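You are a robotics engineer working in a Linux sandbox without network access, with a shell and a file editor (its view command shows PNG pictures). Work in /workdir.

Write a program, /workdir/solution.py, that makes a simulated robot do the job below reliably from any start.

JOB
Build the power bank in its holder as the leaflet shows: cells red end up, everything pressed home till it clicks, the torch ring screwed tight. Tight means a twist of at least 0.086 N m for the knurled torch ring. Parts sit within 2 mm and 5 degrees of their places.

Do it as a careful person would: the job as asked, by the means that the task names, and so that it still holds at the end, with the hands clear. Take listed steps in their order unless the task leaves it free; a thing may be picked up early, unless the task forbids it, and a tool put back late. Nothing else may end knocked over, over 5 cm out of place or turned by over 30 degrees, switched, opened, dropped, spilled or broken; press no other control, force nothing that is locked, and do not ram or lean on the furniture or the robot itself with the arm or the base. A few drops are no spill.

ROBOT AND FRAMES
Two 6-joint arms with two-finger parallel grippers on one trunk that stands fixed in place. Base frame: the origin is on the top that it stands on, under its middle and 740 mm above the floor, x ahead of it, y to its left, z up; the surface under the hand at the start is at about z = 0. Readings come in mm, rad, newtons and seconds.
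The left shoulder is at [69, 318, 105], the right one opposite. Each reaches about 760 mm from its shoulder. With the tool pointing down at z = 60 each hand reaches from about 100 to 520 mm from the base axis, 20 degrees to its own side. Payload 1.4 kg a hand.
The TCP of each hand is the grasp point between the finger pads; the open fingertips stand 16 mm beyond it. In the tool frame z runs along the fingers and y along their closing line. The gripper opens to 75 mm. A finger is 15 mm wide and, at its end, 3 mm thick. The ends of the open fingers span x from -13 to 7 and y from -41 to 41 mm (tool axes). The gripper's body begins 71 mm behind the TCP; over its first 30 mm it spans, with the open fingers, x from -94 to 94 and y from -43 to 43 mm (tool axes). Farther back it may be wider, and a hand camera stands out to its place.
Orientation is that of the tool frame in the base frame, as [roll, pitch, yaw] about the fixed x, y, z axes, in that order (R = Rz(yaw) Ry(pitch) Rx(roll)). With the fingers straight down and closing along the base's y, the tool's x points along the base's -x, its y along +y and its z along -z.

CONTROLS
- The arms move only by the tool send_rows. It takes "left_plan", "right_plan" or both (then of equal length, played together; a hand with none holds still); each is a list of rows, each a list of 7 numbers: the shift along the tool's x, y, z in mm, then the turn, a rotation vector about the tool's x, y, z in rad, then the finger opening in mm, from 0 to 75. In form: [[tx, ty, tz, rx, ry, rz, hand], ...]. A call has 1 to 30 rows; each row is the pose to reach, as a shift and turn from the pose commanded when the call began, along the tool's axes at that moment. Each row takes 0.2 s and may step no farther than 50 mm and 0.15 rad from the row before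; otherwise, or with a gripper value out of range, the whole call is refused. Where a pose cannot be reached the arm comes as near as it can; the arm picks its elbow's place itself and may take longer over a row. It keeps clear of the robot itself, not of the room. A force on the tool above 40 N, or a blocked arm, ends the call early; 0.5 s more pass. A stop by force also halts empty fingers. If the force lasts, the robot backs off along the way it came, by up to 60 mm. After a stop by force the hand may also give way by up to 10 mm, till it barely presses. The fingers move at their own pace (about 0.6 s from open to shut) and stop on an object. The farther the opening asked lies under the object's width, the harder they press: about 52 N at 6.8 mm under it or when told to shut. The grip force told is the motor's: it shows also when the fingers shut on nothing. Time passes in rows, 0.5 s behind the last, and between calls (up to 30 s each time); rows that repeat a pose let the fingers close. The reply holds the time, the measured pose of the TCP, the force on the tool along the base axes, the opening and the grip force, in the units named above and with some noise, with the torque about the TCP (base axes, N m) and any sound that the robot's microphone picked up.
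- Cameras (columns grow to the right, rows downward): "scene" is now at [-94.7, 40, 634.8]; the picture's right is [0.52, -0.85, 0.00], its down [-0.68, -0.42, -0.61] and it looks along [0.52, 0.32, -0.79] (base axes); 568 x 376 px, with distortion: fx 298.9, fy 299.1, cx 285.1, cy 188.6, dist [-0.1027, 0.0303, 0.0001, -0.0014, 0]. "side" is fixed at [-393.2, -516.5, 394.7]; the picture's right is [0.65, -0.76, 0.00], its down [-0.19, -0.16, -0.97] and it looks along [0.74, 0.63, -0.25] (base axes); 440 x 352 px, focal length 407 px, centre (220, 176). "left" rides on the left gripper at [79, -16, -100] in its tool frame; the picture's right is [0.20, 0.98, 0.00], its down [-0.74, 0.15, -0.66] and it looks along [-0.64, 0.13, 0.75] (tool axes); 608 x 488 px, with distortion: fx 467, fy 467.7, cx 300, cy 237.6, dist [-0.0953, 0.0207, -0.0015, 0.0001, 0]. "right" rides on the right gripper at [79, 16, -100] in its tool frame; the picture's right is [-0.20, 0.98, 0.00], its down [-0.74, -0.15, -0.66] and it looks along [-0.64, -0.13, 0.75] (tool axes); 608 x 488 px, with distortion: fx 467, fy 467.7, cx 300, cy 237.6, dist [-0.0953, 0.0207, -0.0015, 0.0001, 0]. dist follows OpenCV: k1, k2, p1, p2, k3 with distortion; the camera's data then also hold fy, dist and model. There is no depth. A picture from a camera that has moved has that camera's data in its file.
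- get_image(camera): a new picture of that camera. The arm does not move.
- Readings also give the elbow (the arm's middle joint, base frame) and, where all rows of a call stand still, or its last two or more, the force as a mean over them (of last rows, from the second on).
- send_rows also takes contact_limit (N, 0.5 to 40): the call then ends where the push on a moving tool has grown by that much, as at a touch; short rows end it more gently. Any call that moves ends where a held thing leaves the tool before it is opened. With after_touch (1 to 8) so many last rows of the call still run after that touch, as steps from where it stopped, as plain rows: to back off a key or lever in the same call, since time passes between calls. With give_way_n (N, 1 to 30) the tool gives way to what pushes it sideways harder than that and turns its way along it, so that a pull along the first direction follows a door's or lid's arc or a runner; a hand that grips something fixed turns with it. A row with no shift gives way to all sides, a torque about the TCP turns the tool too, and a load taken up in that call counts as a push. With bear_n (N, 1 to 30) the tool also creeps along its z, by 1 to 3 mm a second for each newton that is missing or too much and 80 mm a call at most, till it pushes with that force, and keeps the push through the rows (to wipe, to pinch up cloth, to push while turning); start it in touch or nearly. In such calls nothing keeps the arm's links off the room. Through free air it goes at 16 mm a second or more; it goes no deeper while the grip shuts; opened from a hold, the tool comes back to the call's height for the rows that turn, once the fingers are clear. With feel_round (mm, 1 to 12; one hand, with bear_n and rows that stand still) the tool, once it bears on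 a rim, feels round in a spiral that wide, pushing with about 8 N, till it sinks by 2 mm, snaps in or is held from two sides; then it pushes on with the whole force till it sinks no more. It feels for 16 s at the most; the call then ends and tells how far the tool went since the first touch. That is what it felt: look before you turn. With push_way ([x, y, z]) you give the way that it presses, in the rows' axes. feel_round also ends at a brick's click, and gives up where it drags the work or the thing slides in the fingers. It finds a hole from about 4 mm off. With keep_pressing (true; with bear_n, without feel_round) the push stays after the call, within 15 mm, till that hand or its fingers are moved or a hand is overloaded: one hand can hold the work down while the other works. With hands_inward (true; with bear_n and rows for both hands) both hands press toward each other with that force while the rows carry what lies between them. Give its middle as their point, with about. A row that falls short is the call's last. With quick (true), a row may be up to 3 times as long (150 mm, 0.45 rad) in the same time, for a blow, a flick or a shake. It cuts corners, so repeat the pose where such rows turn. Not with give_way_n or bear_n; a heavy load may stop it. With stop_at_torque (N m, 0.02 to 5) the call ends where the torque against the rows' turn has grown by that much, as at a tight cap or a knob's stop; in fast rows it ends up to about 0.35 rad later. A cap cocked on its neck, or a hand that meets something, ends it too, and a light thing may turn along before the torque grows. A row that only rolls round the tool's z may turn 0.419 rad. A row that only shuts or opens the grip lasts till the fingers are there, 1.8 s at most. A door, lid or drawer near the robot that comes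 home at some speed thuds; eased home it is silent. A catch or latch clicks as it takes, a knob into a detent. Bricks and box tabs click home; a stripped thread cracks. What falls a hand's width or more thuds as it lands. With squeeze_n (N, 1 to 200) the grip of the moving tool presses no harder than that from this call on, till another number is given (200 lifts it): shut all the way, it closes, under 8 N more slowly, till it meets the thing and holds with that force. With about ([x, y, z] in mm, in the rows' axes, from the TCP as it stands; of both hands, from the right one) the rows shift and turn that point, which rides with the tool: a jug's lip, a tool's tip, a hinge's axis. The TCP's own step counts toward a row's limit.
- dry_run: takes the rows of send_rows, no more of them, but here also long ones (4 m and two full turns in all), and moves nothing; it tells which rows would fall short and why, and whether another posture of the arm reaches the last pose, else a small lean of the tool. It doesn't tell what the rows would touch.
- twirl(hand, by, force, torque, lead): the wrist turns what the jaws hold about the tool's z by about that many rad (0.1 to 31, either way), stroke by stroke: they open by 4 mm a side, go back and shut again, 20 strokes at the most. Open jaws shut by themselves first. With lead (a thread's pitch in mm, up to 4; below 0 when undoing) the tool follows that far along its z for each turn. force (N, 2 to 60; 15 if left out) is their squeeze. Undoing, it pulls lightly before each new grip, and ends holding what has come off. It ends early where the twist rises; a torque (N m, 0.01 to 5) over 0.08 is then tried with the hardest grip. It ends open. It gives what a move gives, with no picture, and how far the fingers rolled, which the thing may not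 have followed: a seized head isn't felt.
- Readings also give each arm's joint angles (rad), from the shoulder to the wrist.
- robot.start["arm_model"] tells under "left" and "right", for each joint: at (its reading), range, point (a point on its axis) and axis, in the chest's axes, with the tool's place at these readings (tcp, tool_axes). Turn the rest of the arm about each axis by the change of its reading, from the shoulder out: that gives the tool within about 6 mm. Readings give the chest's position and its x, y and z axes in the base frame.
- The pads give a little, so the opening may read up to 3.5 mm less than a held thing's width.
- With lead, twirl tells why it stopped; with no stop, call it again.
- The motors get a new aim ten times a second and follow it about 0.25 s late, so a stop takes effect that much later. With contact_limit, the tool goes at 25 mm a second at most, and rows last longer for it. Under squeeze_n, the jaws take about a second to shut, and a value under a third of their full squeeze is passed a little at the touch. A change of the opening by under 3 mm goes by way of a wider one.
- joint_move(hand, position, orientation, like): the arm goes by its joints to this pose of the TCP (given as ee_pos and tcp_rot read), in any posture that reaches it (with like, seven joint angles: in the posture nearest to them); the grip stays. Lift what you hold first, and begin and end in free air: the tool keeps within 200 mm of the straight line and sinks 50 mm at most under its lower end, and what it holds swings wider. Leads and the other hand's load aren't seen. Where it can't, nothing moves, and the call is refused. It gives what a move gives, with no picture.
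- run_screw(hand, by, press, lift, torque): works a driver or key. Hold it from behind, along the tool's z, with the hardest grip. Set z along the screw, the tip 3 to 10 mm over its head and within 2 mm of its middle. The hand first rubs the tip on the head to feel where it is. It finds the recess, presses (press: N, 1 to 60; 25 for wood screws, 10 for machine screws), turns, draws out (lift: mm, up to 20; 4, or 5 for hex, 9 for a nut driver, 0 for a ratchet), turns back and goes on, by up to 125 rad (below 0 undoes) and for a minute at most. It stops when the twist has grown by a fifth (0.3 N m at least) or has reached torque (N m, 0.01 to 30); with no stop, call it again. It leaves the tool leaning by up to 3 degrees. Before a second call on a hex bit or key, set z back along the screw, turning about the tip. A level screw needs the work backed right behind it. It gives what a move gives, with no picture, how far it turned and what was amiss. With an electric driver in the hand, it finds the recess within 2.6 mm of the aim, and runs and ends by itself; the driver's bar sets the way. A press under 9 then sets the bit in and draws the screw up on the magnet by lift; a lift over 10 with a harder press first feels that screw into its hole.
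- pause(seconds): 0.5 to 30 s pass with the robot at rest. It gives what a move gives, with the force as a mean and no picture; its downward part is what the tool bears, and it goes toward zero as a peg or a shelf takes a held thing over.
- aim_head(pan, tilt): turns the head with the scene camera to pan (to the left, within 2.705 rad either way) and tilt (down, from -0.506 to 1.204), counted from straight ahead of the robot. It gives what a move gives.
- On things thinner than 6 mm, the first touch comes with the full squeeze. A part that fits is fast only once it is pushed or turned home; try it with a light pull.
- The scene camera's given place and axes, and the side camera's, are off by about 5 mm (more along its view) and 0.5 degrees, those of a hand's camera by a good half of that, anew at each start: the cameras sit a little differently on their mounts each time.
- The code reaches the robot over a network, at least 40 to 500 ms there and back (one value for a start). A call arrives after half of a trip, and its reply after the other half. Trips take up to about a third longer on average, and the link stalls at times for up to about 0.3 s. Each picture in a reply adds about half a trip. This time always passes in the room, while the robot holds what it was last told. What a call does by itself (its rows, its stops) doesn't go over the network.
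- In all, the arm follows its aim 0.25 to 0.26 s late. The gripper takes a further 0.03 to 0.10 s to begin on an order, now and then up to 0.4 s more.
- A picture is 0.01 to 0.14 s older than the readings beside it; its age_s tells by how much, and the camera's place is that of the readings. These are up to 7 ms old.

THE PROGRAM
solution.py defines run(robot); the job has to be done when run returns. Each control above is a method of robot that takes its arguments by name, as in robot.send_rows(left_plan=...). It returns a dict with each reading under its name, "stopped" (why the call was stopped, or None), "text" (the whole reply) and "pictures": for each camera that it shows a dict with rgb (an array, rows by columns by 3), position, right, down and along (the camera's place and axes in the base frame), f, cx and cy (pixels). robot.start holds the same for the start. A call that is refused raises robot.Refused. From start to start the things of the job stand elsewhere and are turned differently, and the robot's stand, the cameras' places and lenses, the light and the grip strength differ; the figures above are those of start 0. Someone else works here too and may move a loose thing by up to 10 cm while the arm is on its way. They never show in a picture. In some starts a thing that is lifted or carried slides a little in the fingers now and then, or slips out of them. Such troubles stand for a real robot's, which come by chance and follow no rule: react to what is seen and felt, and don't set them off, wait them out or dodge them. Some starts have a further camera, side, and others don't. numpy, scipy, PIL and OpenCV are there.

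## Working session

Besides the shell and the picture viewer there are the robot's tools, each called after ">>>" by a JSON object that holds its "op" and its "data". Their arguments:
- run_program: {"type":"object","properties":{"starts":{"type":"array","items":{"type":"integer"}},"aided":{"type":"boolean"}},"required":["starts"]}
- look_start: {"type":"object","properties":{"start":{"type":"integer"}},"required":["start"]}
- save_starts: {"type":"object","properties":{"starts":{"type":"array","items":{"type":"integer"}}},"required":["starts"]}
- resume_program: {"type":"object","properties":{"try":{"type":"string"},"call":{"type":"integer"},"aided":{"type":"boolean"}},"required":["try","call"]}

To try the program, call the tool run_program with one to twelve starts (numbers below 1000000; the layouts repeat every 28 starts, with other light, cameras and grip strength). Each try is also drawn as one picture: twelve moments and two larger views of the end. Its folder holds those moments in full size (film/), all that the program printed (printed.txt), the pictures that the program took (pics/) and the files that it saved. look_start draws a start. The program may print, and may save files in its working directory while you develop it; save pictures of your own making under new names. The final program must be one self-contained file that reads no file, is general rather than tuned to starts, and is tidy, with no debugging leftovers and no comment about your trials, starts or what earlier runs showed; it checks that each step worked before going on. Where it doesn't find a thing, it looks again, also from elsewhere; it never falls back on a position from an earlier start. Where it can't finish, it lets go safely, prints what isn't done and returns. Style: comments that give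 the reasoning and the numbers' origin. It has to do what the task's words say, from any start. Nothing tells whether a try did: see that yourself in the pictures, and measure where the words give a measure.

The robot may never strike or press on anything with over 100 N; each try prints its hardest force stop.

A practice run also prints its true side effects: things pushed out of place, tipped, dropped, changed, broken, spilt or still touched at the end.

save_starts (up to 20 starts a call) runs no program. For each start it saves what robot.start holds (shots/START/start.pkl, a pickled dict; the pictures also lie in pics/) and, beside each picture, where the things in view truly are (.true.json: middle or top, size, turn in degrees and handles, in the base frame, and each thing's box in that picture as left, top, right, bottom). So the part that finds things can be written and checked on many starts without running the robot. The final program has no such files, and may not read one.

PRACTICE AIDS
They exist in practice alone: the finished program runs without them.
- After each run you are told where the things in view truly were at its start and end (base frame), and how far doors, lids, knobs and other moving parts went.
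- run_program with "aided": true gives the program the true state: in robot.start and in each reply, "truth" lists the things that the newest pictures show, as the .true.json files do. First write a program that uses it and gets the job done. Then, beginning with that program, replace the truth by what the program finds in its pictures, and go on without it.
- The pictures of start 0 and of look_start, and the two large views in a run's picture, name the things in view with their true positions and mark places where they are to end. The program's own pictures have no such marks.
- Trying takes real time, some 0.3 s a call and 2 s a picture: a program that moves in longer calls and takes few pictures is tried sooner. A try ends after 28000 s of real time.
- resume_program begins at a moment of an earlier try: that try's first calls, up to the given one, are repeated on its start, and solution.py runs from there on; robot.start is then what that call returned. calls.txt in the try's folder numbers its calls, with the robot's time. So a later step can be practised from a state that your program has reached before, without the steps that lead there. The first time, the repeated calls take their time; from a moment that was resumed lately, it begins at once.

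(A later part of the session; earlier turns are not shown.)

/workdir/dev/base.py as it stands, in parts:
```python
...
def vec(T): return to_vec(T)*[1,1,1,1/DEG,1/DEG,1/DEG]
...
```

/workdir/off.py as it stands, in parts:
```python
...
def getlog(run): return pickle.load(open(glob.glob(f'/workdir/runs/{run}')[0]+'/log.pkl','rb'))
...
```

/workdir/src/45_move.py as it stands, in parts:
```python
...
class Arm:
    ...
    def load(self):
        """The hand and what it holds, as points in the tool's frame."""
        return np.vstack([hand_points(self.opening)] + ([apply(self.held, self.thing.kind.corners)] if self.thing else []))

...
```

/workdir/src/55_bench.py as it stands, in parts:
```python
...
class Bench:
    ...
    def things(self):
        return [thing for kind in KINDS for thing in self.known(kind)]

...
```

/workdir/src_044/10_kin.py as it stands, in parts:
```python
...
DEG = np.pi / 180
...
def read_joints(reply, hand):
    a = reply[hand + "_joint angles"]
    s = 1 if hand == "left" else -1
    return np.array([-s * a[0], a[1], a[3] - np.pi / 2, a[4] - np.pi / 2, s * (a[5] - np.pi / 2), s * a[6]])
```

```bash
cd /workdir && cat src/60_plan.py
```

```text
# ----------------------------------------------------------------------------
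# Picking things up.
# ----------------------------------------------------------------------------
# A way to take a thing. The tool's pose hold counts from the thing's frame turned by yaw, which is to end at goal.
# So does slab, the frame of what the pads press on, across its y axis; that is width thick.
Grip = collections.namedtuple("Grip", "cost arm yaw hold slab width opening goal")
# What can be gripped if a thing lies too far off to be taken by its sides: one of the sleeve's long walls,
# the board's sockets and the cover's neck. Their slab, their width, and the fingertips' height.
HANDLES = {SLEEVE: (shift(y=25.4), 2, 66), BOARD: (flat(40, 0, 0, 90 * DEG), 9, 7.5), COVER: (turn(2, 90 * DEG), 26, 11.5)}


def hold_at(along, height, pitch=0.0):
    """The tool's pose with its fingertips there, closing across the x axis and pitched about the closing line."""
    return shift(along, 0, height) @ turn(1, -pitch) @ DOWN @ shift(z=-TIP[2, 3])


def corner_at(along, height, pitch):
    """As hold_at, for the lowest corner of the fingers, with which they grip or touch when they lean."""
    x, _, z = min(apply(hold_at(0, 0, pitch), [HEEL, *FINGER]), key=lambda point: point[2])
    return hold_at(along - x * min(1, abs(pitch) / (30 * DEG)), height - z, pitch)


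def holds(thing, steep):
    """The holds on a thing, each with a cost and with the openings that suit it: best in the middle and upright.
    Steep ones reach farther out or farther in, but the camera then cannot guide the thing into its place."""
    kind = thing.kind
    tip = 0.3 if kind.tip < 0 and thing.pose[2, 3] < 7 else kind.tip  # a thin plate that lies flat on the table
    pitches = (0, 10, -10, 20) + (-20, 30, -30, 38, -40, 46) * (steep or kind is LYING_CELL)
    alongs = (0,) if kind.round else (0, -15, 15) + ((-38, 38) if kind.tip < 0 else (-28, 28)) * steep
    rolls = (0,) + (-10, 10, -18, 18) * (steep and kind is SLEEVE)  # the tall sleeve nearly rights itself between the pads
    ways = [(turn(2, side * DEG), kind.size[1], tip, along, roll, pitch, 0)
            for side, along, roll, pitch in itertools.product(range(0, kind.period, 180), alongs, rolls, pitches)]
    if steep and kind in HANDLES:
        slab, width, tip = HANDLES[kind]
        if kind is SLEEVE:  # a thin wall leaves room for more roll; with more pitch the inner finger would lie on the rim
            rolls, pitches = rolls + (-26, 26, -34, 34), [pitch for pitch in pitches if abs(pitch) <= 30]
        ways += [(slab @ turn(2, side), width, tip, 0, roll, pitch, 5) for side, roll, pitch in itertools.product((0, np.pi), rolls, pitches)]
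    for slab, width, tip, along, roll, pitch, cost in ways:
        cramped = kind in (REFLECTOR, RING) and abs(pitch) >= 30
        if cramped and pitch < 0:  # next to the arm's base every millimetre counts
            along, tip = 7, 1
        middle = shift(z=(tip + kind.size[2]) / 2)
        hold = slab @ middle @ turn(0, roll * DEG) @ inv(middle) @ corner_at(along, tip, pitch * DEG)
        if Bench.clearance(apply(hold, BODY), [(np.eye(4), kind.size)]) > 6:
            cost += abs(pitch) / 7 + abs(along) / 10 + abs(roll) / 5
            yield cost, hold, slab, width, (min(width + 30, OPEN),) if kind is SLEEVE else (width + 16, width + 9)
            for side in (-1, 1) * cramped:  # wide open, one finger reaches farther, and sweeps the thing in as it shuts
                yield cost + 0.5, shift(y=side * ((OPEN - width) / 2 - 7)) @ hold, slab, width, (OPEN,)


def crowding(arm, T):
    """A cost for the hand coming near the head's post or its own arm's base, where more and more poses are refused.
    How near the base dry_run lets it come depends on the hand's yaw: nearest when the camera passes beside the base."""
    reach, ahead = arm.outward(T)[1], turn(2, -arm.bearing(T)) @ T @ DOWN
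    yaw = yaw_of(ahead) / DEG * (1 if arm.hand == "left" else -1)
    nearest = np.interp(yaw, (-105, -75, -45, -15, 0, 15, 32, 60, 105), (164, 140, 136, 160, 160, 132, 105, 120, 148))
    nearest = min(nearest - 110 * min(ahead[0, 2], 0.4) * np.cos(yaw * DEG) ** 2, max(205 - T[2, 3], 100))
    return max(0.0, nearest + 25 - reach) ** 2 / 200 + max(0.0, 70 - Bench.clearance(apply(T, BODY), ROBOT[:2])) ** 2 / 400


def strain(arm, T):
    """A cost for working at this tool pose and just above it, which grows as a joint nears its end."""
    room = min(arm.room(T), arm.room(shift(z=15) @ T))
    if room < 0.05 or arm.room(shift(*8 * arm.outward(T)[0]) @ shift(z=15) @ T) < 0 or apply(T, BODY)[:, 2].min() < 8:
        return np.inf
    return 12 * max(0.0, 0.25 - room) + crowding(arm, T)


class Handler(Bench):
    def end_cost(self, arm, goal, hold, width, boxes):
        """A cost for letting a thing go at goal. Outside the holder the opened hand must keep clear of these boxes."""
        cost = strain(arm, goal @ hold)
        if cost < np.inf and apart(goal, self.holder) > 55:
            gap = self.clearance(apply(goal @ hold, hand_points(width + 22)), boxes)
            cost += 0.02 * max(0, 20 - gap) ** 2 if gap > 4 else np.inf
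        return cost

    def grips(self, thing, goals, steep=False, ignored=None):
        """The ways to take a thing and bring it to one of the goals, the best first."""
        kind, found, everything = thing.kind, [], self.obstacles(thing, ignored)
        boxes = [box for box in everything if self.clearance([thing.pose[:3, 3]], [box]) < 220]
        if kind.tip < 0 and self.tray:  # the fingertips may touch the tray's floor to get a thin plate
            boxes = [box for box in boxes if box is not self.tray[0]]
        loose = [other.box for other in self.things if other not in (thing, ignored) and other.kind is not RACK]
        top = kind.corners[kind.corners[:, 2] > 0] * (0.8, 0.6, 1)
        if min(self.clearance(apply(thing.pose @ shift(z=z), top), loose) for z in (2, 6)) < 0:
            return []  # something lies on it
        spare = shift(z=7 * (kind is LYING_CELL))  # the fingertips may touch what a fallen cell lies on
        for arm, (cost, hold, slab, width, openings) in itertools.product(self.arms, holds(thing, steep)):
            yaws = np.arange(0, 360, kind.period) * DEG + kind.round * (arm.bearing(thing.pose) - yaw_of(thing.pose))
            starts = [(yaw, strain(arm, thing.pose @ turn(2, yaw) @ hold)) for yaw in yaws]
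            ends = [self.end_cost(arm, goal, hold, width, everything) for goal in goals] if min(effort for _, effort in starts) < np.inf else []
            for yaw, effort in starts:
                T = thing.pose @ turn(2, yaw) @ hold
                effort += cost + min(ends, default=np.inf) + (arm is not self.busy) + 2 * (arm is not self.arms[0])
                effort += 6 * sum(abs(to_vec(inv(T) @ U) / (8, 8, 8, 0.2, 0.2, 0.2)).max() < 1 for U in thing.missed)
                for narrow, opening in enumerate(openings if effort < np.inf else ()):
                    descent = [shift(*arm.outward(T)[0] * out + (0, 0, 12 + 1.8 * out)) @ T for out in np.arange(0, arm.ducked(T), 12) + 12]
                    gap = min(self.clearance(apply(spare @ U, hand_points(opening)), boxes) for U in [T, *descent])
                    if gap > 1.5:
                        total = effort + 3 * narrow + 0.1 * max(0, 11 - gap) ** 2 + 0.2 * abs(arm.joints(T)[5])
                        found.append(Grip(total, arm, yaw, hold, slab, width, opening, goals[np.argmin(ends)]))
                    if gap > 11:
                        break
        return sorted(found, key=lambda grip: grip.cost)

    def allowed(self, plans):
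        """Of plans (anything, an arm, its tool poses and its opening) the first in which the robot is not in its own way.
        One that is much like a refused one is passed over."""
        refused = []
        for plan, arm, poses, opening in plans:
            postures = [arm.joints(T) for T in poses if arm.room(T) > 0.02]
            if len(refused) < 30 and not any(abs(postures[0] - q).max() < 6 * DEG for q in refused):
                self.use(arm)
                if arm.can_reach(postures, opening, self.ceiling):
                    return plan
                refused.append(postures[0])
        return None

    @staticmethod
    def elbow_room(arm, T):
        """Tool poses 4 mm all round this one and on the way down to it."""
        inward = -5 * arm.outward(T)[0]
        offsets = [(0, 0, 20), (4, 0, 0), (0, 4, 0), (-4, 0, 0), (0, -4, 0)] + [inward + (0, 0, z) for z in (12, 26)]
        return [shift(*offset) @ T for offset in offsets]

    def choose(self, thing, grips):
        """The first of the grips that the robot allows."""
        return self.allowed((grip, grip.arm, self.elbow_room(grip.arm, thing.pose @ turn(2, grip.yaw) @ grip.hold), grip.opening) for grip in grips)

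    def look_over(self, arm, box, yaw, slant=0):
        """A picture that shows the top of a box clear of the fingers and of the sleeve: from near by,
        at least slant degrees off the vertical, and if it can be with the hand turned by yaw."""
        (pose, size), lens, hand = box, self.lenses[arm], hand_points(OPEN)
        points = apply(pose, [(x * (size[0] / 2 + 4), y * (size[1] / 2 + 4), size[2]) for x, y in around(1)])
        height, views = max(self.ceiling + 2, points[0, 2] + 28), []
        screens = [screen for screen in [thing.box for thing in self.known(SLEEVE)] + self.holder_boxes() if apart(screen[0], pose) > 55]
        yaws = [yaw, *arm.bearing(pose) + np.array([0, -60, 60, -110, 110]) * DEG]
        for turned, back, aside in itertools.product(yaws, (0, 20, 40, 65, 95, 130), (0, -45, 45, -90, 90)):
            try:
                q = arm.aloft(arm.leaning(flat(*pose[:2, 3], 0, turned) @ shift(-back, aside) @ hold_at(0, height)), self.ceiling, hand)
            except Trouble:
                continue
            T = arm.model.tool(q)
            eye = (T @ arm.model.mount)[:3, 3]
            shown = lens.sees(lens.project(apply(inv(T @ arm.model.mount), points)), 25) & ~self.behind(eye, points, screens)
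            steep = max(0, slant - np.arctan2(np.hypot(*(eye - points[0])[:2]), eye[2] - points[0, 2]) / DEG)
            if self.clearance(apply(T, BODY), self.fixtures()) > 5:
                views.append((crowding(arm, T) + np.hypot(back, aside) / 40 + 2 * abs(wrap(turned - yaw)) + steep - 20 * shown.mean(), q))
        for _, q in sorted(views, key=lambda view: view[0])[:12]:
            picture = self.visit(arm, q)
            if picture:
                return picture
        raise Trouble("the robot itself is in the way")

    def inspect(self, thing, arm, yaw):
        """Looks at a thing from near by, as it may have been moved. Tells whether it is still there."""
        if thing.askew:
            return self.examine(thing, arm)
        picture = self.look_over(arm, thing.box, yaw, 30 * (thing.kind is REFLECTOR))  # from above its rim mirrors the dark hand
        before = thing.pose  #D
        there = thing in self.note(picture, thing)
        keep(arm, picture, thing.kind.name, fit=inv(picture.pose) @ thing.pose)  #D
        log(" inspect", there, vec(thing.pose), "moved", (thing.pose - before)[:3, 3], "things", len(self.things))  #D
        if not there:
            self.lost.add(thing.kind)
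            self.seen = [other for other in self.seen if other is not thing]
        return there

    def examine(self, cell, arm):
        """Looks from three sides at a cell that may lean or lie anyhow. Tells whether it is there, and stands or lies as was thought."""
        middle, views, pictures = apply(cell.pose, (0, 0, cell.kind.size[2] / 2)), [], []
        for yaw in arm.bearing(cell.pose) + np.array([0, -80, 80, 40, -40, -115, 115]) * DEG:
            pictures.append(self.look_over(arm, (flat(*middle[:2], middle[2] - 9, yaw), (60, 60, 18)), yaw))
            # The rays to one and the same red band meet.
            found = [streak for streak in self.strays(pictures[-1], cell)
                     if all(abs(np.cross(streak.ray, view.ray) @ (streak.eye - view.eye)) < 6 for view in views)]
            streak = min(found, key=lambda streak: np.linalg.norm(np.cross(middle - streak.eye, streak.ray)), default=None)
            keep(arm, pictures[-1], "stray")  #D
            if streak and (streak.whole or not views):
                views += [streak] * int(streak.whole)
                middle = apply(cell_pose(views or [streak]), (0, 0, 32.5))
            log("  examine", len(found), len(views), middle)  #D
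            if len(views) >= 3 and np.std([view.ray for view in views], axis=0).max() > 0.15 or len(pictures) > 2 and not views and not streak:
                break
        before = cell.kind
        if len(views) < 2:
            cell.kind, cell.merit = LYING_CELL, 0.0  # kept for this search, so that it goes on elsewhere
        elif cell_pose(views)[2, 2] > np.cos(35 * DEG):
            cell.kind, cell.pose = CELL, cell_pose(views)
            if tilt_of(cell.pose) < 5 * DEG:
                cell.pose, cell.askew = shift(*cell.top[:3, 3] - (0, 0, CELL.size[2])), False
        else:
            cell.kind, cell.pose = LYING_CELL, cell_pose(views) @ inv(TOPPLED)
            if tilt_of(cell.pose) < 5 * DEG:
                cell.pose = flat(*middle[:2], max(middle[2] - 9, 0), yaw_of(cell.pose))
        log(" examined", cell.kind.name, cell.merit, middle, vec(cell.pose), truly(shift(*middle), CELL))  #D
        for picture in pictures:
            self.note(picture)
        self.seen = [other for other in self.seen if other is cell or not other.askew or apart(other.pose, cell.pose) > 70]
        return cell.merit > 0 and cell.kind is before

    def look_closely(self, thing, pose, grip):
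        """A thing's pose, measured with the hand just over it. A leaning cell still fits an upright one's edges by half."""
        arm, kind, picture = grip.arm, thing.kind, grip.arm.look()
        fit = best_fit(picture, kind.edges, inv(picture.pose) @ pose, leeway(kind is BOARD or tilt_of(pose) > 3 * DEG), (4, 8, 20), kind.offsets)
        keep(arm, picture, kind.name, fit=fit.pose)  #D
        log(" close", round(fit.share, 2), fit.count, vec(inv(pose) @ picture.pose @ fit.pose))  #D
        if fit.share < (0.8 if kind is CELL and thing.tries < 2 else 0.45):
            thing.askew = kind is CELL
            raise Trouble(f"the {kind.name} is not where it was")
        pose = picture.pose @ fit.pose
        return self.feel_table(arm, picture, pose, grip.hold) if kind is REFLECTOR and pose[2, 3] < 20 else pose

    def pick(self, thing, grip):
        arm, kind = grip.arm, thing.kind
        log(" grip", round(grip.cost, 1), arm.hand, vec(grip.hold @ shift(z=16.6) @ DOWN), grip.opening, "q", arm.joints(thing.pose @ turn(2, grip.yaw) @ grip.hold) / DEG)  #D
        pose = thing.pose @ turn(2, grip.yaw)
        over = max(14, kind.size[2] - (grip.hold @ TIP)[2, 3] + 8)
        thing.missed.append(pose @ grip.hold)
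        self.travel(arm, arm.leaning(shift(z=over) @ pose @ grip.hold), grip.opening)
        if kind.edges:
            pose = self.look_closely(thing, pose, grip)
        thing.pose, thing.weight, goal = pose, 0.0, pose @ grip.hold
        arm.follow([arm.leaning(shift(z=z) @ goal) for z in np.arange(over - 3, 15, -20)] + [arm.joints(goal)], 0.22)
        for _ in range(4):
            arm.line_up(TIP, goal @ TIP, 1.5, 2 * DEG)
            if kind.size[2] < 10:  # a joint may still break loose, and a thin thing leaves no height to spare
                arm.grip(arm.opening)
            if abs((arm.pose - goal)[2, 3]) < 0.9:
                break
            arm.lower(TIP, goal @ TIP)
        if kind.tip < 0 and (pose[2, 3] < 7 or tilt_of(pose) > 6 * DEG):  # off its block, the fingertips must be right down beside it
            arm.grip(grip.width + 5)
            arm.touch_down([shift(z=z) @ arm.pose for z in (-5, -8)], 2)
        hold = inv(pose) @ arm.pose
        log(" at", vec(inv(grip.hold) @ hold))  #D
        arm.grip(0, squeeze_n=200)
        if not -4.5 < arm.width - grip.width < 1.5:
            if arm.width > 1:  # shut fingers may stand on the thing, and would drag it as they open
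                arm.grip(grip.opening)
            raise Trouble(f"the fingers missed the {kind.name}")
        thing.missed.pop()
        # The pads centre the thing and turn it square to them.
        hold = inv(grip.slab) @ hold
        along, _, height = apply(hold, (0, 0, TIP[2, 3]))
        arm.thing, arm.girth = thing, grip.width
        arm.held = inv(grip.slab @ hold_at(along, height, np.arctan2(hold[0, 2], -hold[2, 2])))
        self.seen.remove(thing)
        if kind is CELL and thing.askew:  # it may be wedged in its hole, and would lift the rack
            foot, righting = shift(*pose[:3, 3]), from_vec([0, 0, 0, *np.cross(pose[:3, 2], (0, 0, 1))])
            arm.straight(foot @ righting @ inv(foot) @ arm.pose, pace=0.15, free=False)
            thing.askew = False
        arm.rise(self.ceiling if crowding(arm, arm.pose) else arm.lowest + 26, 0.3)
        self.weigh_up(arm, kind.held_edges)

    @staticmethod
    def feel_table(arm, picture, pose, hold):
        """The camera cannot tell how far off a small mirror is, so the open fingers touch what it stands on.
        Gives its pose, moved along the line of sight to that height."""
        pose = flat(*pose[:3, 3], yaw_of(pose))
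        arm.touch_down([shift(z=z) @ pose @ hold for z in range(-10, -22, -3)])
        sight = pose[:3, 3] + (0, 0, REFLECTOR.size[2]) - picture.pose[:3, 3]
        log(" table", arm.lowest - pose[2, 3], arm.lowest)  #D
        return shift(*sight / sight[2] * (arm.lowest - pose[2, 3])) @ pose

    @staticmethod
    def weigh_up(arm, edges):
        """Measures by these edges, if any, how the thing sits in the fingers: it may slide along the pads, or turn between them."""
        kind, picture = arm.thing.kind, arm.look()
        if edges:
            J = twists(shift(z=-12) @ arm.held)
            prior = spread(3, 0.2, 0.03, 0.1, 0.1, 0.1) if kind is REFLECTOR else J.T @ spread(3, 0.3, 2, 1.5, 2, 0.5) @ J
            guess, slid = inv(arm.model.mount) @ arm.held, [(0, 0, -z) for z in np.arange(10, kind.size[2] - kind.tip, 10)]
            fit = best_fit(picture, edges, guess, prior, (4, 14, 30), kind.offsets + slid)
            keep(arm, picture, kind.name, fit=fit.pose)  #D
            log(" held", round(fit.share, 2), fit.count, vec(inv(guess) @ fit.pose), arm.width)  #D
            slight = np.linalg.norm((fit.pose - guess)[:3, 3]) < 2.5
            if fit.share > (0.5 if kind is REFLECTOR or kind is SLEEVE and slight else 0.7):  # these two mirror the room
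                arm.held = arm.model.mount @ fit.pose
        blot(picture, apply(inv(arm.model.mount) @ arm.held, kind.corners), 4)
        arm.view = picture

    def free_spots(self, kind):
        """Poses on the bare table near the holder at which such a thing would lie clear of all else, the roomiest first."""
        spots, boxes = [], self.obstacles()
        for x, y in itertools.product(range(-180, 200, 20), range(-280, 300, 20)):
            middle = shift(x, y) @ shift(*self.holder[:2, 3])
            if middle[0, 3] > 130 and self.clearance([middle[:3, 3]], boxes) > kind.size[1] / 2 + 12:
                for yaw in range(0, kind.period, 30):
                    gap = self.clearance(apply(middle @ turn(2, yaw * DEG), kind.corners), boxes)
                    if gap > 12:
                        spots.append((np.hypot(x, y) / 10 - min(gap, 32), middle @ turn(2, yaw * DEG)))
        return [spot for _, spot in sorted(spots, key=lambda pair: pair[0])]

    @staticmethod
    def turnings(kind, poses):
        """These poses in all the turns in which a thing of this kind is the same."""
        return [pose @ turn(2, yaw * DEG) for pose in poses for yaw in range(0, 360, max(30, kind.period))]

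    def put_down(self, arm, spots):
        """Takes the held thing to the best of these spots that the robot allows, lowers it till the table takes it,
        as it may have slid, and lets go."""
        thing, hold, boxes = arm.thing, inv(arm.held), self.obstacles()
        upright = any(tilt_of(spot) > 1 for spot in spots)  # a lying cell that is stood up
        over = shift(z=22 if upright else 12)
        costs = [self.end_cost(arm, spot, hold, arm.girth, boxes) + rank / 200 for rank, spot in enumerate(spots)]
        spots = [spots[rank] for rank in np.argsort(costs) if costs[rank] < np.inf]
        spot = self.allowed((spot, arm, self.elbow_room(arm, spot @ hold), 0) for spot in spots)
        if spot is None:
            raise Trouble(f"there is no room to put the {thing.kind.name} down")
        self.travel(arm, arm.leaning(over @ spot @ hold))
        self.weigh_up(arm, thing.kind.held_edges)
        arm.touch_down([shift(z=z) @ spot @ inv(arm.held) for z in range(12 if upright else 0, -12, -3)])
        thing.pose, thing.weight = arm.pose @ arm.held, 0.0
        log(" put down", vec(inv(spot) @ thing.pose), vec(spot), truly(spot @ TOPPLED, CELL))  #D
        self.seen.append(Thing(CELL, flat(*(thing.pose @ TOPPLED)[:2, 3])) if upright else thing)
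        arm.let_go(22 if thing.kind in (CELL, LYING_CELL) else 12)

    def recover(self):
        """After a trouble: notes a thing that fell, gets clear, and puts down what is still held."""
        arm, thing = self.busy, self.busy.thing
        if thing and arm.width < 0.6 * arm.girth - 0.9:
            arm.thing, arm.left = None, arm.pose @ arm.held
            thing.pose, thing.weight = flat(*arm.left[:2, 3], thing.kind.rests[0], yaw_of(arm.left)), 0.0
            thing.askew = thing.kind in (CELL, LYING_CELL)
            self.seen.append(thing)
            self.lost.add(thing.kind)
        arm.rise(self.ceiling, 0.6)
        if arm.astray:
            arm.learn_aim(5)
        if arm.thing:
            self.put_down(arm, self.turnings(thing.kind, self.free_spots(thing.kind)[:100]))

    def take(self, thing, goals, steep=False):
        """Looks at a thing, and picks it up if it is still there and can be brought to one of the goals. Gives the grip."""
        grip = self.choose(thing, self.grips(thing, goals, steep))
        arm = grip.arm if grip else min(self.arms, key=lambda arm: arm.outward(thing.pose)[1])
        if not self.inspect(thing, arm, yaw_of(thing.pose @ turn(2, grip.yaw) @ grip.hold @ DOWN) if grip else arm.bearing(thing.pose)):
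            return None
        grip = self.choose(thing, [other for other in self.grips(thing, goals, steep) if other.arm is arm])
        if grip:
            self.pick(thing, grip)
        return grip

    def shift_aside(self, thing, goals):
        """Carries a thing to a free spot; with goals, to one from which it can be brought to them. Tells whether it is gone."""
        spots = self.free_spots(thing.kind)
        if goals:
            dearest = 12 if thing.kind is LYING_CELL else 6
            spots = (spot for spot in spots[:150] if any(grip.cost < dearest for grip in self.grips(Thing(thing.kind, spot), goals, ignored=thing)))
        spots = self.turnings(thing.kind, itertools.islice(spots, 5 if thing.kind.round else 20))
        if not self.grips(thing, spots, True):
            return False
        grip = self.take(thing, spots, True)
        if grip:
            self.put_down(grip.arm, spots)
        return bool(grip) or thing not in self.things

    def raking(self, thing, ignored=None):
        """The best way to draw a low thing 60 mm over the table, toward the middle of the arm's reach, with the shut fingertips
        on it: the arm, its pose and the draw. None if there is none. The thing may brush the tray, but nothing else."""
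        arm, kind = min(self.arms, key=lambda arm: arm.outward(thing.pose)[1]), thing.kind
        hand, boxes, plans = hand_points(0), self.obstacles(thing, ignored), []
        others = [box for box in boxes if not any(box is part for part in self.tray)]
        for heading in np.arange(0, 360, 20) * DEG if kind.size[2] < 20 else ():
            half, draw = (shift(length * np.cos(heading), length * np.sin(heading)) for length in (30, 60))
            gain = abs(arm.outward(thing.pose)[1] - 300) - abs(arm.outward(draw @ thing.pose)[1] - 300)
            swept = np.vstack([apply(part @ thing.pose, kind.corners) for part in (half, draw)])
            if self.clearance(swept, others) < 6 or gain < 15 and abs(arm.outward(thing.pose)[1] - 300) > 120:
                continue
            brushed = max(0, 3 - self.clearance(swept, self.tray[1:]))
            for along, pitch, yaw in itertools.product((0,) if kind.round else (-25, 0, 25), range(-44, 47, 10), (0, -30, 30)):
                T = flat(*apply(thing.top, (along, 0, 0)), arm.bearing(thing.pose) + yaw * DEG) @ corner_at(0, 0, pitch * DEG)
                cost = strain(arm, T) + strain(arm, draw @ T) + abs(pitch) / 10 + brushed - gain / 5
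                if cost < np.inf and min(self.clearance(apply(part @ T, hand), boxes) for part in (np.eye(4), half, draw)) > 4:
                    plans.append((cost, T, draw))
        plans.sort(key=lambda plan: plan[0])
        return self.allowed(((arm, T, draw), arm, [*self.elbow_room(arm, T), draw @ T], 0) for _, T, draw in plans)

    def rake(self, thing):
        """Draws a thing that cannot be gripped to a better place. Tells whether it could."""
        plan = self.raking(thing)
        if plan:
            arm, T, draw = plan
            log(" rake", thing.kind.name, vec(T @ TIP @ DOWN), draw[:2, 3])  #D
            self.travel(arm, arm.leaning(shift(z=14) @ T), 0)
            arm.touch_down([shift(z=z) @ T for z in range(-2, -12, -3)], 3)
            arm.straight(draw @ shift(z=-3) @ arm.pose, pace=0.15, free=False, bear=3)
            thing.pose, thing.weight = draw @ thing.pose, 0.0
        return bool(plan)

    def make_way(self, thing, goals):
        """Does something about a thing that cannot be brought to its goal as it lies: carries it elsewhere, or else rakes it.
        If a neighbour hinders that, the neighbour is carried off first."""
        def gripping(thing, ignored=None):
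            return self.choose(thing, self.grips(thing, spots, True, ignored))

        log(" make way", thing.kind.name)  #D
        if self.shift_aside(thing, goals):
            return
        spots = self.turnings(thing.kind, self.free_spots(thing.kind)[:5 if thing.kind.round else 20])
        neighbours = [other for other in sorted(self.things, key=lambda other: apart(other.pose, thing.pose))[1:5] if other.kind is not RACK]
        for way in (gripping, self.raking):
            if not way(thing) and any(way(thing, other) and self.shift_aside(other, None) for other in neighbours):
                return
        if not self.rake(thing):
            raise Trouble(f"the {thing.kind.name} cannot be gripped where it lies")

    def stand_up(self, cell):
        """The hand takes a lying cell leaning toward its red end, and leans the other way to set it down."""
        spots = []
        for spot in self.free_spots(CELL):
            if len(spots) < 14 and all(apart(spot, other) > 50 for other in spots):
                spots.append(spot)
        goals = [spot @ inv(TOPPLED) for spot in self.turnings(CELL, spots)]
        grip = self.take(cell, goals)
        if grip:
            self.put_down(grip.arm, goals)
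        elif cell in self.known(LYING_CELL):
            self.make_way(cell, goals)

    def fetch(self, kind, goals):
        """Takes up a thing of this kind so that it can be brought to one of the goals. Gives the grip.
        A cell that may lean comes first, lest it fall; a lying one last, when the hand has room to lean, unless it is in the way."""
        def cost(thing):
            return min([grip.cost for grip in self.grips(thing, goals)] + [50]) + 5 * thing.tries - 70 * thing.askew + apart(thing.pose, self.holder) / 200

        near, self.seen = self.holder, [thing for thing in self.seen if thing.merit]
        for _ in range(10):
            self.search(kind, near)
            lying = [cell for cell in self.known(LYING_CELL) if not self.known(CELL) or self.clearance([cell.top[:3, 3]], self.holder_boxes()) < 25]
            if kind is CELL and lying:
                self.stand_up(lying[0])
                continue
            if not self.known(kind):
                raise NotFound(f"no {kind.name} was found")
            thing = min(self.known(kind), key=cost)
            near, thing.tries = thing.pose, thing.tries + 1
            grip = self.take(thing, goals)
            if grip:
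                return grip
            if thing in self.known(kind):
                self.make_way(thing, goals)
        raise Trouble(f"the {kind.name} could not be picked up")
```

```bash
cd /workdir && grep -n "TROUBLE" runs/045_start23/log.txt | cut -c1-400; cat src/10_kin.py; cat off.py; grep -n "def rooms" -A12 src/40_arm.py; grep -n "def joints" -A16 src/40_arm.py
```

```text
51:TROUBLE made up [('persist', 2334), ('put_in', 2446), ('put_in', 2245), ('set_in', 2426)]
96:TROUBLE made up [('persist', 2334), ('put_in', 2446), ('put_in', 2245), ('set_in', 2427)]
266:TROUBLE made up [('persist', 2334), ('put_in', 2446), ('put_in', 2245), ('set_in', 2426)]
358:TROUBLE a pose is out of reach [('persist', 2334), ('press_again', 2431), ('press_again', 2148), ('press', 2134), ('touch', 2125), ('above', 996), ('joints', 797)]
360:TROUBLE a pose is out of reach [('persist', 2334), ('press_again', 2431), ('press_again', 2148), ('press', 2134), ('touch', 2125), ('above', 996), ('joints', 797)]
362:TROUBLE a pose is out of reach [('persist', 2334), ('press_again', 2431), ('press_again', 2148), ('press', 2134), ('touch', 2125), ('above', 996), ('joints', 797)]
364:TROUBLE a pose is out of reach [('persist', 2334), ('press_again', 2431), ('press_again', 2148), ('press', 2134), ('touch', 2125), ('above', 996), ('joints', 797)]
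366:TROUBLE a pose is out of reach [('persist', 2334), ('press_again', 2431), ('press_again', 2148), ('press', 2134), ('touch', 2125), ('above', 996), ('joints', 797)]
import collections
import functools
import itertools

import numpy as np
import cv2
from scipy.spatial.transform import Rotation

# ----------------------------------------------------------------------------
# Poses. A pose is a 4 x 4 matrix, in mm.
# ----------------------------------------------------------------------------
DEG = np.pi / 180


def shift(x=0.0, y=0.0, z=0.0):
    T = np.eye(4)
    T[:3, 3] = x, y, z
    return T


def turn(axis, angle):
    """A turn about x, y or z (axis 0, 1, 2)."""
    i, j = (axis + 1) % 3, (axis + 2) % 3
    T = np.eye(4)
    T[i, i] = T[j, j] = np.cos(angle)
    T[j, i] = np.sin(angle)
    T[i, j] = -T[j, i]
    return T


def from_vec(v):
    """The pose of a shift (first three numbers) and a rotation vector (last three)."""
    T = np.eye(4)
    T[:3, :3] = cv2.Rodrigues(np.array(v[3:6], float))[0]
    T[:3, 3] = v[:3]
    return T


def to_vec(T):
    return np.r_[T[:3, 3], Rotation.from_matrix(T[:3, :3]).as_rotvec()]


def inv(T):
    U = np.eye(4)
    U[:3, :3] = T[:3, :3].T
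    U[:3, 3] = -T[:3, :3].T @ T[:3, 3]
    return U


def apply(T, points):
    return np.asarray(points, float) @ T[:3, :3].T + T[:3, 3]


def flat(x, y, z=0.0, yaw=0.0):
    """The pose of a thing that lies level."""
    return shift(x, y, z) @ turn(2, yaw)


def apart(T, U):
    """The level distance between two poses."""
    return np.linalg.norm((T - U)[:2, 3])


def yaw_of(T):
    return np.arctan2(T[1, 0], T[0, 0])


def tilt_of(T):
    return np.arccos(np.clip(abs(T[2, 2]), 0, 1))


def wrap(angle, period=2 * np.pi):
    return (angle + period / 2) % period - period / 2


DOWN = np.diag([-1.0, 1.0, -1.0, 1.0])  # the tool, fingers down and closing along y

# ----------------------------------------------------------------------------
# The arm. Link lengths and joint ranges are those of robot.start["arm_model"].
# Joint angles here count from the posture with the upper arm upright, the
# forearm level and the fingers down, with the same signs for both arms.
# ----------------------------------------------------------------------------
ARM_BASE = {"left": np.array([60.0, 300.0, 105.0]), "right": np.array([60.0, -300.0, 105.0])}
JOINT_AXIS = (2, 1, 1, 1, 0, 2)
LINKS = (shift(20, 0, 0), shift(0, 0, 264), shift(245, 0, 60), shift(0, 0, -74), np.eye(4),
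         shift(-44, 0, -166.3) @ DOWN)
STRETCHED = -np.arctan2(245, 60)  # the elbow when it is straight
JOINT_LOW = np.array([-2.58, -1.535, STRETCHED + 0.2, -3.106, -1.535, -2.059])
JOINT_HIGH = np.array([2.58, 2.059, 1.483, -0.035, 1.535, 2.059])


def joint_frames(hand, q):
    """The frame behind each of the six joints, and last the tool's."""
    T = shift(*ARM_BASE[hand])
    frames = []
    for axis, angle, link in zip(JOINT_AXIS, q, LINKS):
        T = T @ turn(axis, angle)
        frames.append(T)
        T = T @ link
    return frames + [T]


def tool_at(hand, q):
    return joint_frames(hand, q)[-1]


def joints_for(hand, T):
    """The elbow-up joint angles for a tool pose, or None beyond the arm's length."""
    W = T @ inv(LINKS[5])
    p = W[:3, 3] - ARM_BASE[hand]
    q1 = np.arctan2(p[1], p[0])
    R = (turn(2, -q1) @ W)[:3, :3]
    pitch = np.arctan2(R[0, 2], R[2, 2])
    q5 = -np.arcsin(np.clip(R[1, 2], -1, 1))
    q6 = np.arctan2(R[1, 0], R[1, 1])
    r = np.hypot(p[0], p[1]) - 20 + 74 * np.sin(pitch)
    z = p[2] + 74 * np.cos(pitch)
    upper, fore = 264.0, np.hypot(245, 60)
    c = (r * r + z * z - upper ** 2 - fore ** 2) / (2 * upper * fore)
    if abs(c) > 0.985:
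        return None
    elbow = np.arccos(c)
    q2 = np.arctan2(r, z) - np.arctan2(fore * np.sin(elbow), upper + fore * c)
    q3 = elbow + STRETCHED
    return np.array([q1, q2, q3, pitch - q2 - q3, q5, q6])


def read_pose(reply, hand):
    T = shift(*reply[hand + "_ee_pos"])
    T[:3, :3] = Rotation.from_euler("xyz", reply[hand + "_tcp_rot"]).as_matrix()
    return T


def read_joints(reply, hand):
    a = reply[hand + "_joint angles"]
    s = 1 if hand == "left" else -1
    return np.array([-s * a[0], a[1], a[3] - np.pi / 2, a[4] - np.pi / 2, s * (a[5] - np.pi / 2), s * a[6]])

import glob
for _f in sorted(glob.glob('/workdir/'+__import__('os').environ.get('SRC','src')+'/*.py'))+['/workdir/dev/base.py']: exec(compile(open(_f).read(),_f,'exec'))
from mont import *
from scipy.optimize import least_squares
log=print
def getlog(run): return pickle.load(open(glob.glob(f'/workdir/runs/{run}')[0]+'/log.pkl','rb'))
def topic(v):
    p=Picture.__new__(Picture);p.rgb=v['rgb'] if 'rgb' in v else cv2.imdecode(v['jpg'],1)[:,:,::-1].copy();p.height,p.width=p.rgb.shape[:2];p.focal,p.centre,p.dist,p.pose=v['focal'],v['centre'],v['dist'],v['pose']
    p.smooth=cv2.GaussianBlur(p.rgb.astype(np.float32),(0,0),0.7);p.clear=(np.unpackbits(v['clear']).reshape(p.height,p.width) if 'rgb' in v else cv2.imdecode(v['clear'],0))>0;p.v=v;return p
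def pics(run,tag=None): return [topic(v) for v in getlog(run)[1] if tag is None or v['tag'].startswith(tag)]
def draw(p,shape,T,fit=None,sc=2,size=None,crop=True):
    uv=p.project(apply(T,shape(inv(T)[:3,3])[:,:3]))
    lo=np.clip(uv.min(0)-15,0,[p.width-10,p.height-10]);hi=np.clip(uv.max(0)+15,lo+10,[p.width,p.height])
    if not crop: lo=np.zeros(2);hi=np.array([p.width,p.height])
    if size: sc=size/(hi-lo).max()
    im=p.rgb[:,:,::-1].copy();im[~p.clear]=im[~p.clear]*0.7+[40,0,0]
    im=cv2.resize(im,None,fx=sc,fy=sc,interpolation=cv2.INTER_CUBIC)
    for u in uv: cv2.circle(im,tuple(np.rint(((u+.5)*sc-.5)*16).astype(int).tolist()),16,(255,0,255),-1,cv2.LINE_AA,4)
    if fit is not None and fit.count:
        for u in p.project(apply(T,fit.points)): cv2.circle(im,tuple(np.rint(((u+.5)*sc-.5)*16).astype(int).tolist()),16,(0,255,255),-1,cv2.LINE_AA,4)
    lo=lo*sc;hi=hi*sc
    return im[int(lo[1]):int(hi[1]),int(lo[0]):int(hi[0])][::-1,::-1].copy()
_s=open('/workdir/shapes_dev.py').read();exec(_s[_s.index('def shapefit'):])

class Mock:
    """kinematic stand-in for checking the code's flow"""
    Refused=ValueError
    def __init__(s,n=0):
        s.start=pickle.load(open(f'/workdir/shots/{n}/start.pkl','rb'));s.r={k:v for k,v in s.start.items() if k not in('pictures','arm_model','text')};s.n=0;s.rows=0
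    def put(s,h,T,like=None):
        q=least_squares(lambda q:to_vec(inv(T)@tool_at(h,q))*[1,1,1,200,200,200],read_joints(s.r,h)).x;g=1 if h=='left' else -1
        if (q<JOINT_LOW).any() or (q>JOINT_HIGH).any(): print('LIMIT',q/DEG)
        s.r[h+'_ee_pos']=T[:3,3];s.r[h+'_tcp_rot']=Rotation.from_matrix(T[:3,:3]).as_euler('xyz');s.r[h+'_joint angles']=[-g*q[0],q[1],0,q[2]+np.pi/2,q[3]+np.pi/2,g*q[4]+np.pi/2,g*q[5]]
    def joint_move(s,hand,position,orientation,like):
        s.put(hand,read_pose({'a_ee_pos':position,'a_tcp_rot':orientation},'a'));return dict(s.r,stopped=None)
    def send_rows(s,**k):
        h='left' if 'left_plan' in k else 'right';T=P=read_pose(s.r,h)
        for r in k[h+'_plan']:
            U=T@from_vec(r);v=to_vec(inv(P)@U);P=U;s.rows+=1
            if np.linalg.norm(v[:3])>50 or np.linalg.norm(v[3:])>.15: print('REFUSED',v)
            s.put(h,U)
        return dict(s.r,stopped=None)
    def get_image(s,camera): return {'pictures':s.start['pictures']}
    def aim_head(s,**k): return {}
    def dry_run(s,**k): return {}
def bench(H,cls=None):
    b=(cls or Bench)(Rec(Mock()))
    for arm in b.arms: arm.learn_aim(15);b.lenses[arm]=arm.look()
    b.calibration=Calibration([a.model for a in b.arms],H);b.arms.sort(key=lambda a:a.outward(H)[1]);return b
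105:    def rooms(self, T):
106-        """How far (rad) each joint is from its end at this tool pose, as read and in truth; below 0 out of reach.
107-        Once the elbow reads 1.4 times straighter than it is, stretching it gains nothing."""
108-        read, true = both = self.rough_joints(T), joints_for(self.hand, T)
109-        if read is None or true is None:
110-            return -np.ones(6)
111-        rooms = np.minimum(both - JOINT_LOW, JOINT_HIGH - both).min(0)
112-        rooms[2] = min(rooms[2], 3 * (read[2] - STRETCHED) - 2.2 * (true[2] - STRETCHED))
113-        return rooms
114-
115-    def slopes(self, q, frame):
116-        """How the camera moves with each error, as shifts and turns in a given frame."""
117-        F = [inv(frame) @ self.base @ T for T in joint_frames(self.hand, q * self.scale + self.zero)]
94:    def joints(self, T):
95-        """The readings at which the tool has the pose T, which must be in reach."""
96-        aim, q = T, self.rough_joints(T)
97-        for _ in range(3):
98-            aim = T @ inv(self.tool(q)) @ aim
99-            better = self.rough_joints(aim)
100-            if better is None:
101-                break
102-            q = better
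103-        return q
104-
105-    def rooms(self, T):
106-        """How far (rad) each joint is from its end at this tool pose, as read and in truth; below 0 out of reach.
107-        Once the elbow reads 1.4 times straighter than it is, stretching it gains nothing."""
108-        read, true = both = self.rough_joints(T), joints_for(self.hand, T)
109-        if read is None or true is None:
110-            return -np.ones(6)
```

```bash
cd /workdir && sed -n 335,370p runs/045_start23/log.txt | cut -c1-220; cat > t30.py <<'E'
from off import *
L,V=getlog('045_start23')
H=pickle.load(open('runs/045_start23/things.pkl','rb'))[0];print(vec(H))
for l in L[-22:]:
    r=l[3]
    if 'left_joint angles' in r: print(l[0],l[1],read_joints(r,'left')/DEG)
for v in V[-4:]: print(v['tag'],v['n'],v['q']/DEG,v['hand'])
E
python t30.py; cat src/40_arm.py | sed -n 55,105p
```

```text
 fix 0.77 105 [-1.44  1.3  -0.19  0.05  0.02 -0.25] sd [0.11 0.08 0.11]
 measure torch ring 0.92 [-0.08 -0.05 -0.82 -0.24  0.71  0.01] []
 lined 0 [-0.65 -0.39 -0.15]
  turned 0 0.02 [ 1.36  1.59  0.68 -0.2  -5.82 -0.26] [0.0, 0.09, 0.07] 31.1
  turned -90 0.07 [ 0.93  0.76  1.   -0.24  0.11 -0.48] [-0.16, -0.12, 0.05] 31.1
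 fix 0.79 113 [ 0.89 -0.96  0.31  0.05  0.06  0.26] sd [0.09 0.07 0.1 ]
 measure torch ring 0.9 [ 0.02  0.06 -0.66 -0.05  0.46  0.01] []
 lined 1 [0.35 0.48 0.34]
  turned 60 0.08 [ 0.72  1.4  -0.09  3.03 -2.32 -0.5 ] [0.01, 0.05, 0.06] 31.2
  turned 30 0.02 [ 2.42  1.79  0.27  2.51 -4.57 -0.26] [0.1, 0.07, 0.07] 31.2
  turned 0 -0.01 [ 2.73  0.65  0.82 -0.2  -5.6   0.05] [-0.04, 0.08, 0.05] 31.2
  turned -30 0.06 [ 2.09 -0.21  0.8  -1.35 -3.28 -0.58] [-0.15, 0.1, 0.06] 31.2
  turned -60 0.07 [ 1.1   0.73  0.63 -1.74 -1.05 -0.51] [-0.1, 0.0, 0.06] 31.2
  turned -90 0.03 [ 1.2   0.58  0.74 -0.07  0.28 -0.24] [-0.11, -0.15, 0.04] 31.2
 fix 0.79 111 [-0.27  0.16 -0.41 -0.04 -0.1  -0.24] sd [0.09 0.07 0.1 ]
 measure torch ring 0.9 [ 0.1  -0.1  -0.94 -0.4   0.57 -0.  ] []
 lined 1 [0.48 0.52 0.01]
  turned 60 0.24 [ 0.27  1.07  0.45  3.1  -2.26 -1.49] [0.04, -0.03, 0.2] 32.2
 fix 0.76 107 [ 1.05 -0.39  0.16  0.07 -0.    0.09] sd [0.09 0.07 0.1 ]
 measure torch ring 0.88 [ 0.02  0.01 -0.04 -0.4   0.59  0.02] []
 lined 1 [ 0.08  0.22 -0.  ]
  borne [0.22 0.23 0.27] [ 0.33  0.95  0.55  1.98 -0.41  1.84] 31.5
 fix 0.59 148 [ 0.02  0.24 -0.55 -0.21  0.12 -0.25] sd [0.09 0.07 0.12]
TROUBLE a pose is out of reach [('persist', 2334), ('press_again', 2431), ('press_again', 2148), ('press', 2134), ('touch', 2125), ('above', 996), ('joints', 797)]
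 fix 0.67 160 [-1.09  0.52 -0.75 -0.    0.07 -0.39] sd [0.1  0.06 0.12]
TROUBLE a pose is out of reach [('persist', 2334), ('press_again', 2431), ('press_again', 2148), ('press', 2134), ('touch', 2125), ('above', 996), ('joints', 797)]
 fix 0.71 142 [-0.33  0.46 -0.19 -0.04  0.06 -0.36] sd [0.1  0.08 0.12]
TROUBLE a pose is out of reach [('persist', 2334), ('press_again', 2431), ('press_again', 2148), ('press', 2134), ('touch', 2125), ('above', 996), ('joints', 797)]
 fix 0.7 154 [-0.52 -0.08 -0.07 -0.16  0.15 -0.3 ] sd [0.1  0.06 0.12]
TROUBLE a pose is out of reach [('persist', 2334), ('press_again', 2431), ('press_again', 2148), ('press', 2134), ('touch', 2125), ('above', 996), ('joints', 797)]
 fix 0.6 146 [ 0.43 -0.4  -0.53  0.13  0.04  0.07] sd [0.1  0.07 0.12]
TROUBLE a pose is out of reach [('persist', 2334), ('press_again', 2431), ('press_again', 2148), ('press', 2134), ('touch', 2125), ('above', 996), ('joints', 797)]
end 708 calls 1667 s, cpu 96
[314.17  29.71   0.     0.     0.    90.16]
687 send_rows [-36.73  24.58 -14.08  -6.81  -2.11  81.82]
688 send_rows [-36.61  24.69 -14.08  -6.81  -2.28  81.02]
689 send_rows [-36.73  24.69 -14.2   -6.92  -2.28  80.39]
690 send_rows [-36.73  24.69 -14.2   -6.92  -2.22  79.93]
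691 send_rows [-36.61  24.69 -14.2   -6.92  -2.28  78.78]
693 send_rows [-42.51  18.39 -12.19  -7.49  -2.8  116.31]
696 send_rows [-42.28  20.23 -14.83  -4.92  -2.39 116.31]
699 send_rows [-42.11  20.4  -14.83  -5.09  -2.62 116.2 ]
702 send_rows [-42.4   20.23 -14.48  -5.2   -2.51 116.31]
705 send_rows [-42.4   20.23 -14.48  -4.92  -2.39 116.2 ]
708 send_rows [  0.97 -49.9    4.42 -59.52  -0.62  -0.11]
fix 697 [-42.45  20.23 -14.79  -4.98  -2.45 116.31] left
fix 700 [-42.26  20.41 -14.81  -5.15  -2.6  116.21] left
fix 703 [-42.28  20.2  -14.48  -5.31  -2.56 116.27] left
fix 706 [-42.31  20.2  -14.5   -5.02  -2.42 116.2 ] left
    axes = frames[range(6), :3, JOINT_AXIS]
    return tool, np.vstack([np.cross(frames[:, :3, 3], axes).T, axes.T])


class ArmModel:
    """Where the tool and its camera truly are at given joint readings."""

    # What each error is expected to be, in sixes: the base's pose, the joints' zeros, their scales,
    # the tool's pose on the wrist and the camera's pose on its mount. The 2 to 6 degrees by which the task says
    # the hand is off lie mostly in the wrist's pitch.
    SIGMA = np.r_[30, 30, 30, np.array([0.7, 0.9, 0.2, 1, 1, 1, 4.5, 1.5, 2]) * DEG, 0.004, 0.008, 0.005, 0.007, 0.012, 0.002,
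                  1.5, 1.5, 1.0, 0.3 * DEG, 0.3 * DEG, 1.5 * DEG, 1.6, 1.6, 3.0, [0.3 * DEG] * 3]
    PLAY = np.array([0.1, 0.07, 0.07, 0.1, 0.1, 0.07]) * DEG  # the gears' play, which the motors do not read

    def __init__(self, hand):
        self.hand, self.nominal = hand, nominal_mount(hand)
        self.set(np.zeros(len(self.SIGMA)))

    def set(self, errors):
        self.errors = errors
        foot = shift(*ARM_BASE[self.hand])
        self.base = foot @ from_vec(errors[:6]) @ inv(foot)
        self.zero, self.scale = errors[6:12], 1 + errors[12:18]
        self.wrist = from_vec(errors[18:24])
        self.mount = self.nominal @ from_vec(errors[24:])

    def links(self, q):
        """The angles at which the links truly stand. The errors act through the joints: each is off by as much as
        gives the tool's error to first order, which is much when the arm is stretched."""
        tool, J = jacobian(self.hand, q)
        return q + np.linalg.solve(J, to_vec(inv(tool) @ self.base @ tool_at(self.hand, q * self.scale + self.zero) @ self.wrist))

    def tool(self, q):
        return tool_at(self.hand, self.links(q))

    def rough_joints(self, T):
        q = joints_for(self.hand, inv(self.base) @ T @ inv(self.wrist))
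        return None if q is None else (q - self.zero) / self.scale

    def joints(self, T):
        """The readings at which the tool has the pose T, which must be in reach."""
        aim, q = T, self.rough_joints(T)
        for _ in range(3):
            aim = T @ inv(self.tool(q)) @ aim
            better = self.rough_joints(aim)
            if better is None:
                break
            q = better
        return q

    def rooms(self, T):
```

```bash
cd /workdir && grep -h "out of reach" runs/045*/log.txt | sort | uniq -c | cut -c1-300; python t22.py 045 torch | cut -c1-700; python t22.py 044 torch | cut -c1-700; cat t22.py
```

```text
     10 TROUBLE a pose is out of reach [('persist', 2334), ('press_again', 2431), ('press_again', 2148), ('press', 2134), ('touch', 2125), ('above', 996), ('joints', 797)]
      1 TROUBLE a pose is out of reach [('persist', 2334), ('put_in', 2446), ('put_in', 2237), ('press_again', 2431), ('press_again', 2148), ('press', 2136), ('push', 1034), ('joints', 797)]
== torch
045_start23 0.6,-0.6 <0.9,-0.4,-2.1> T T T T T
045_start58 <0.1,-0.4,-2.2>
045_start64 T -0.1,-0.1 -0.4,-0.5 0.2,0.2 -0.9,-0.3 0.9,-0.5 -0.7,0.5 1.0,0.1 -2.3,-0.5 -0.1,0.6 <-0.1,-1.0,-2.0>
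045_start76 -0.2,0.7 -0.4,-0.6 0.4,-0.6 0.9,0.3 -1.1,-0.4 -0.9,0.8 1.3,-0.2 0.4,1.0 -2.0,0.2 -0.3,-1.3 1.8,0.2 1.1,-0.9 T <-0.9,-0.0,-2.7>
045_start79 0.3,-0.1 -0.4,-0.4 0.9,0.2 -0.5,0.1 1.8,-1.2 -0.6,0.1 1.6,0.2 0.3,-1.8 1.2,0.9 -1.4,-0.2 -1.1,1.7 0.2,-1.1 T 0.5,0.7 0.4,0.2 <-1.8,-0.5,-2.3> T T T T T
== torch
044_start57 -0.5,-0.3 0.6,-0.3 -0.0,0.8 -0.3,-0.2 1.6,0.3 -1.2,0.2 0.8,0.7 <-0.7,-0.4,-2.5>
044_start67 -0.0,-0.1 -0.4,-0.5 -0.5,-0.1 0.4,-0.3 0.4,0.6 -1.9,-0.7 0.8,-0.6 -1.2,0.7 0.9,0.3 1.4,-0.3 -1.0,0.6 -0.5,1.1 T 0.1,-0.3 -0.3,-0.3 0.3,-0.2 <-0.3,0.4,-2.5>
044_start70 -0.8,-0.5 -0.6,-0.5 <0.6,0.3,-3.3>
044_start73 <-0.8,0.9,-3.1>
044_start74 <-0.1,0.1,-2.1>
044_start76 -0.3,-0.5 -0.0,0.6 0.2,-0.6 0.5,0.1 -1.0,-0.1 1.1,0.9 1.0,0.3 -1.8,0.9 0.7,-0.5 <-1.2,-1.2,-2.3>
044_start77 <-0.6,0.8,-3.4>
044_start83 <-0.1,-0.3,-1.7>
import re,glob,sys
for kind in sys.argv[2:]:
  print('==',kind)
  for f in sorted(sum([glob.glob(f'runs/{r}*/log.txt') for r in sys.argv[1].split(',')],[])):
    t=open(f).read()
    m=re.search(r'=== '+kind+r'.*?(?====|\Z)',t,re.S)
    if not m: continue
    out=[]
    ls=m.group(0).split('\n')
    for i,l in enumerate(ls):
        if l.startswith(' entered'):
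            v=[float(x) for x in re.findall(r'-?\d+\.\d*',l)]
            miss=ls[i+1].startswith(' MISSED')
            out.append(f"{v[0]:.1f},{v[1]:.1f}" + (f"({v[2]:.0f})" if miss and abs(v[2])>1.5 else '') if miss else f"<{v[0]:.1f},{v[1]:.1f},{v[2]:.1f}>")
        if l.startswith('TROUBLE'): out.append('T')
    print(f[5:-8],' '.join(out))
```

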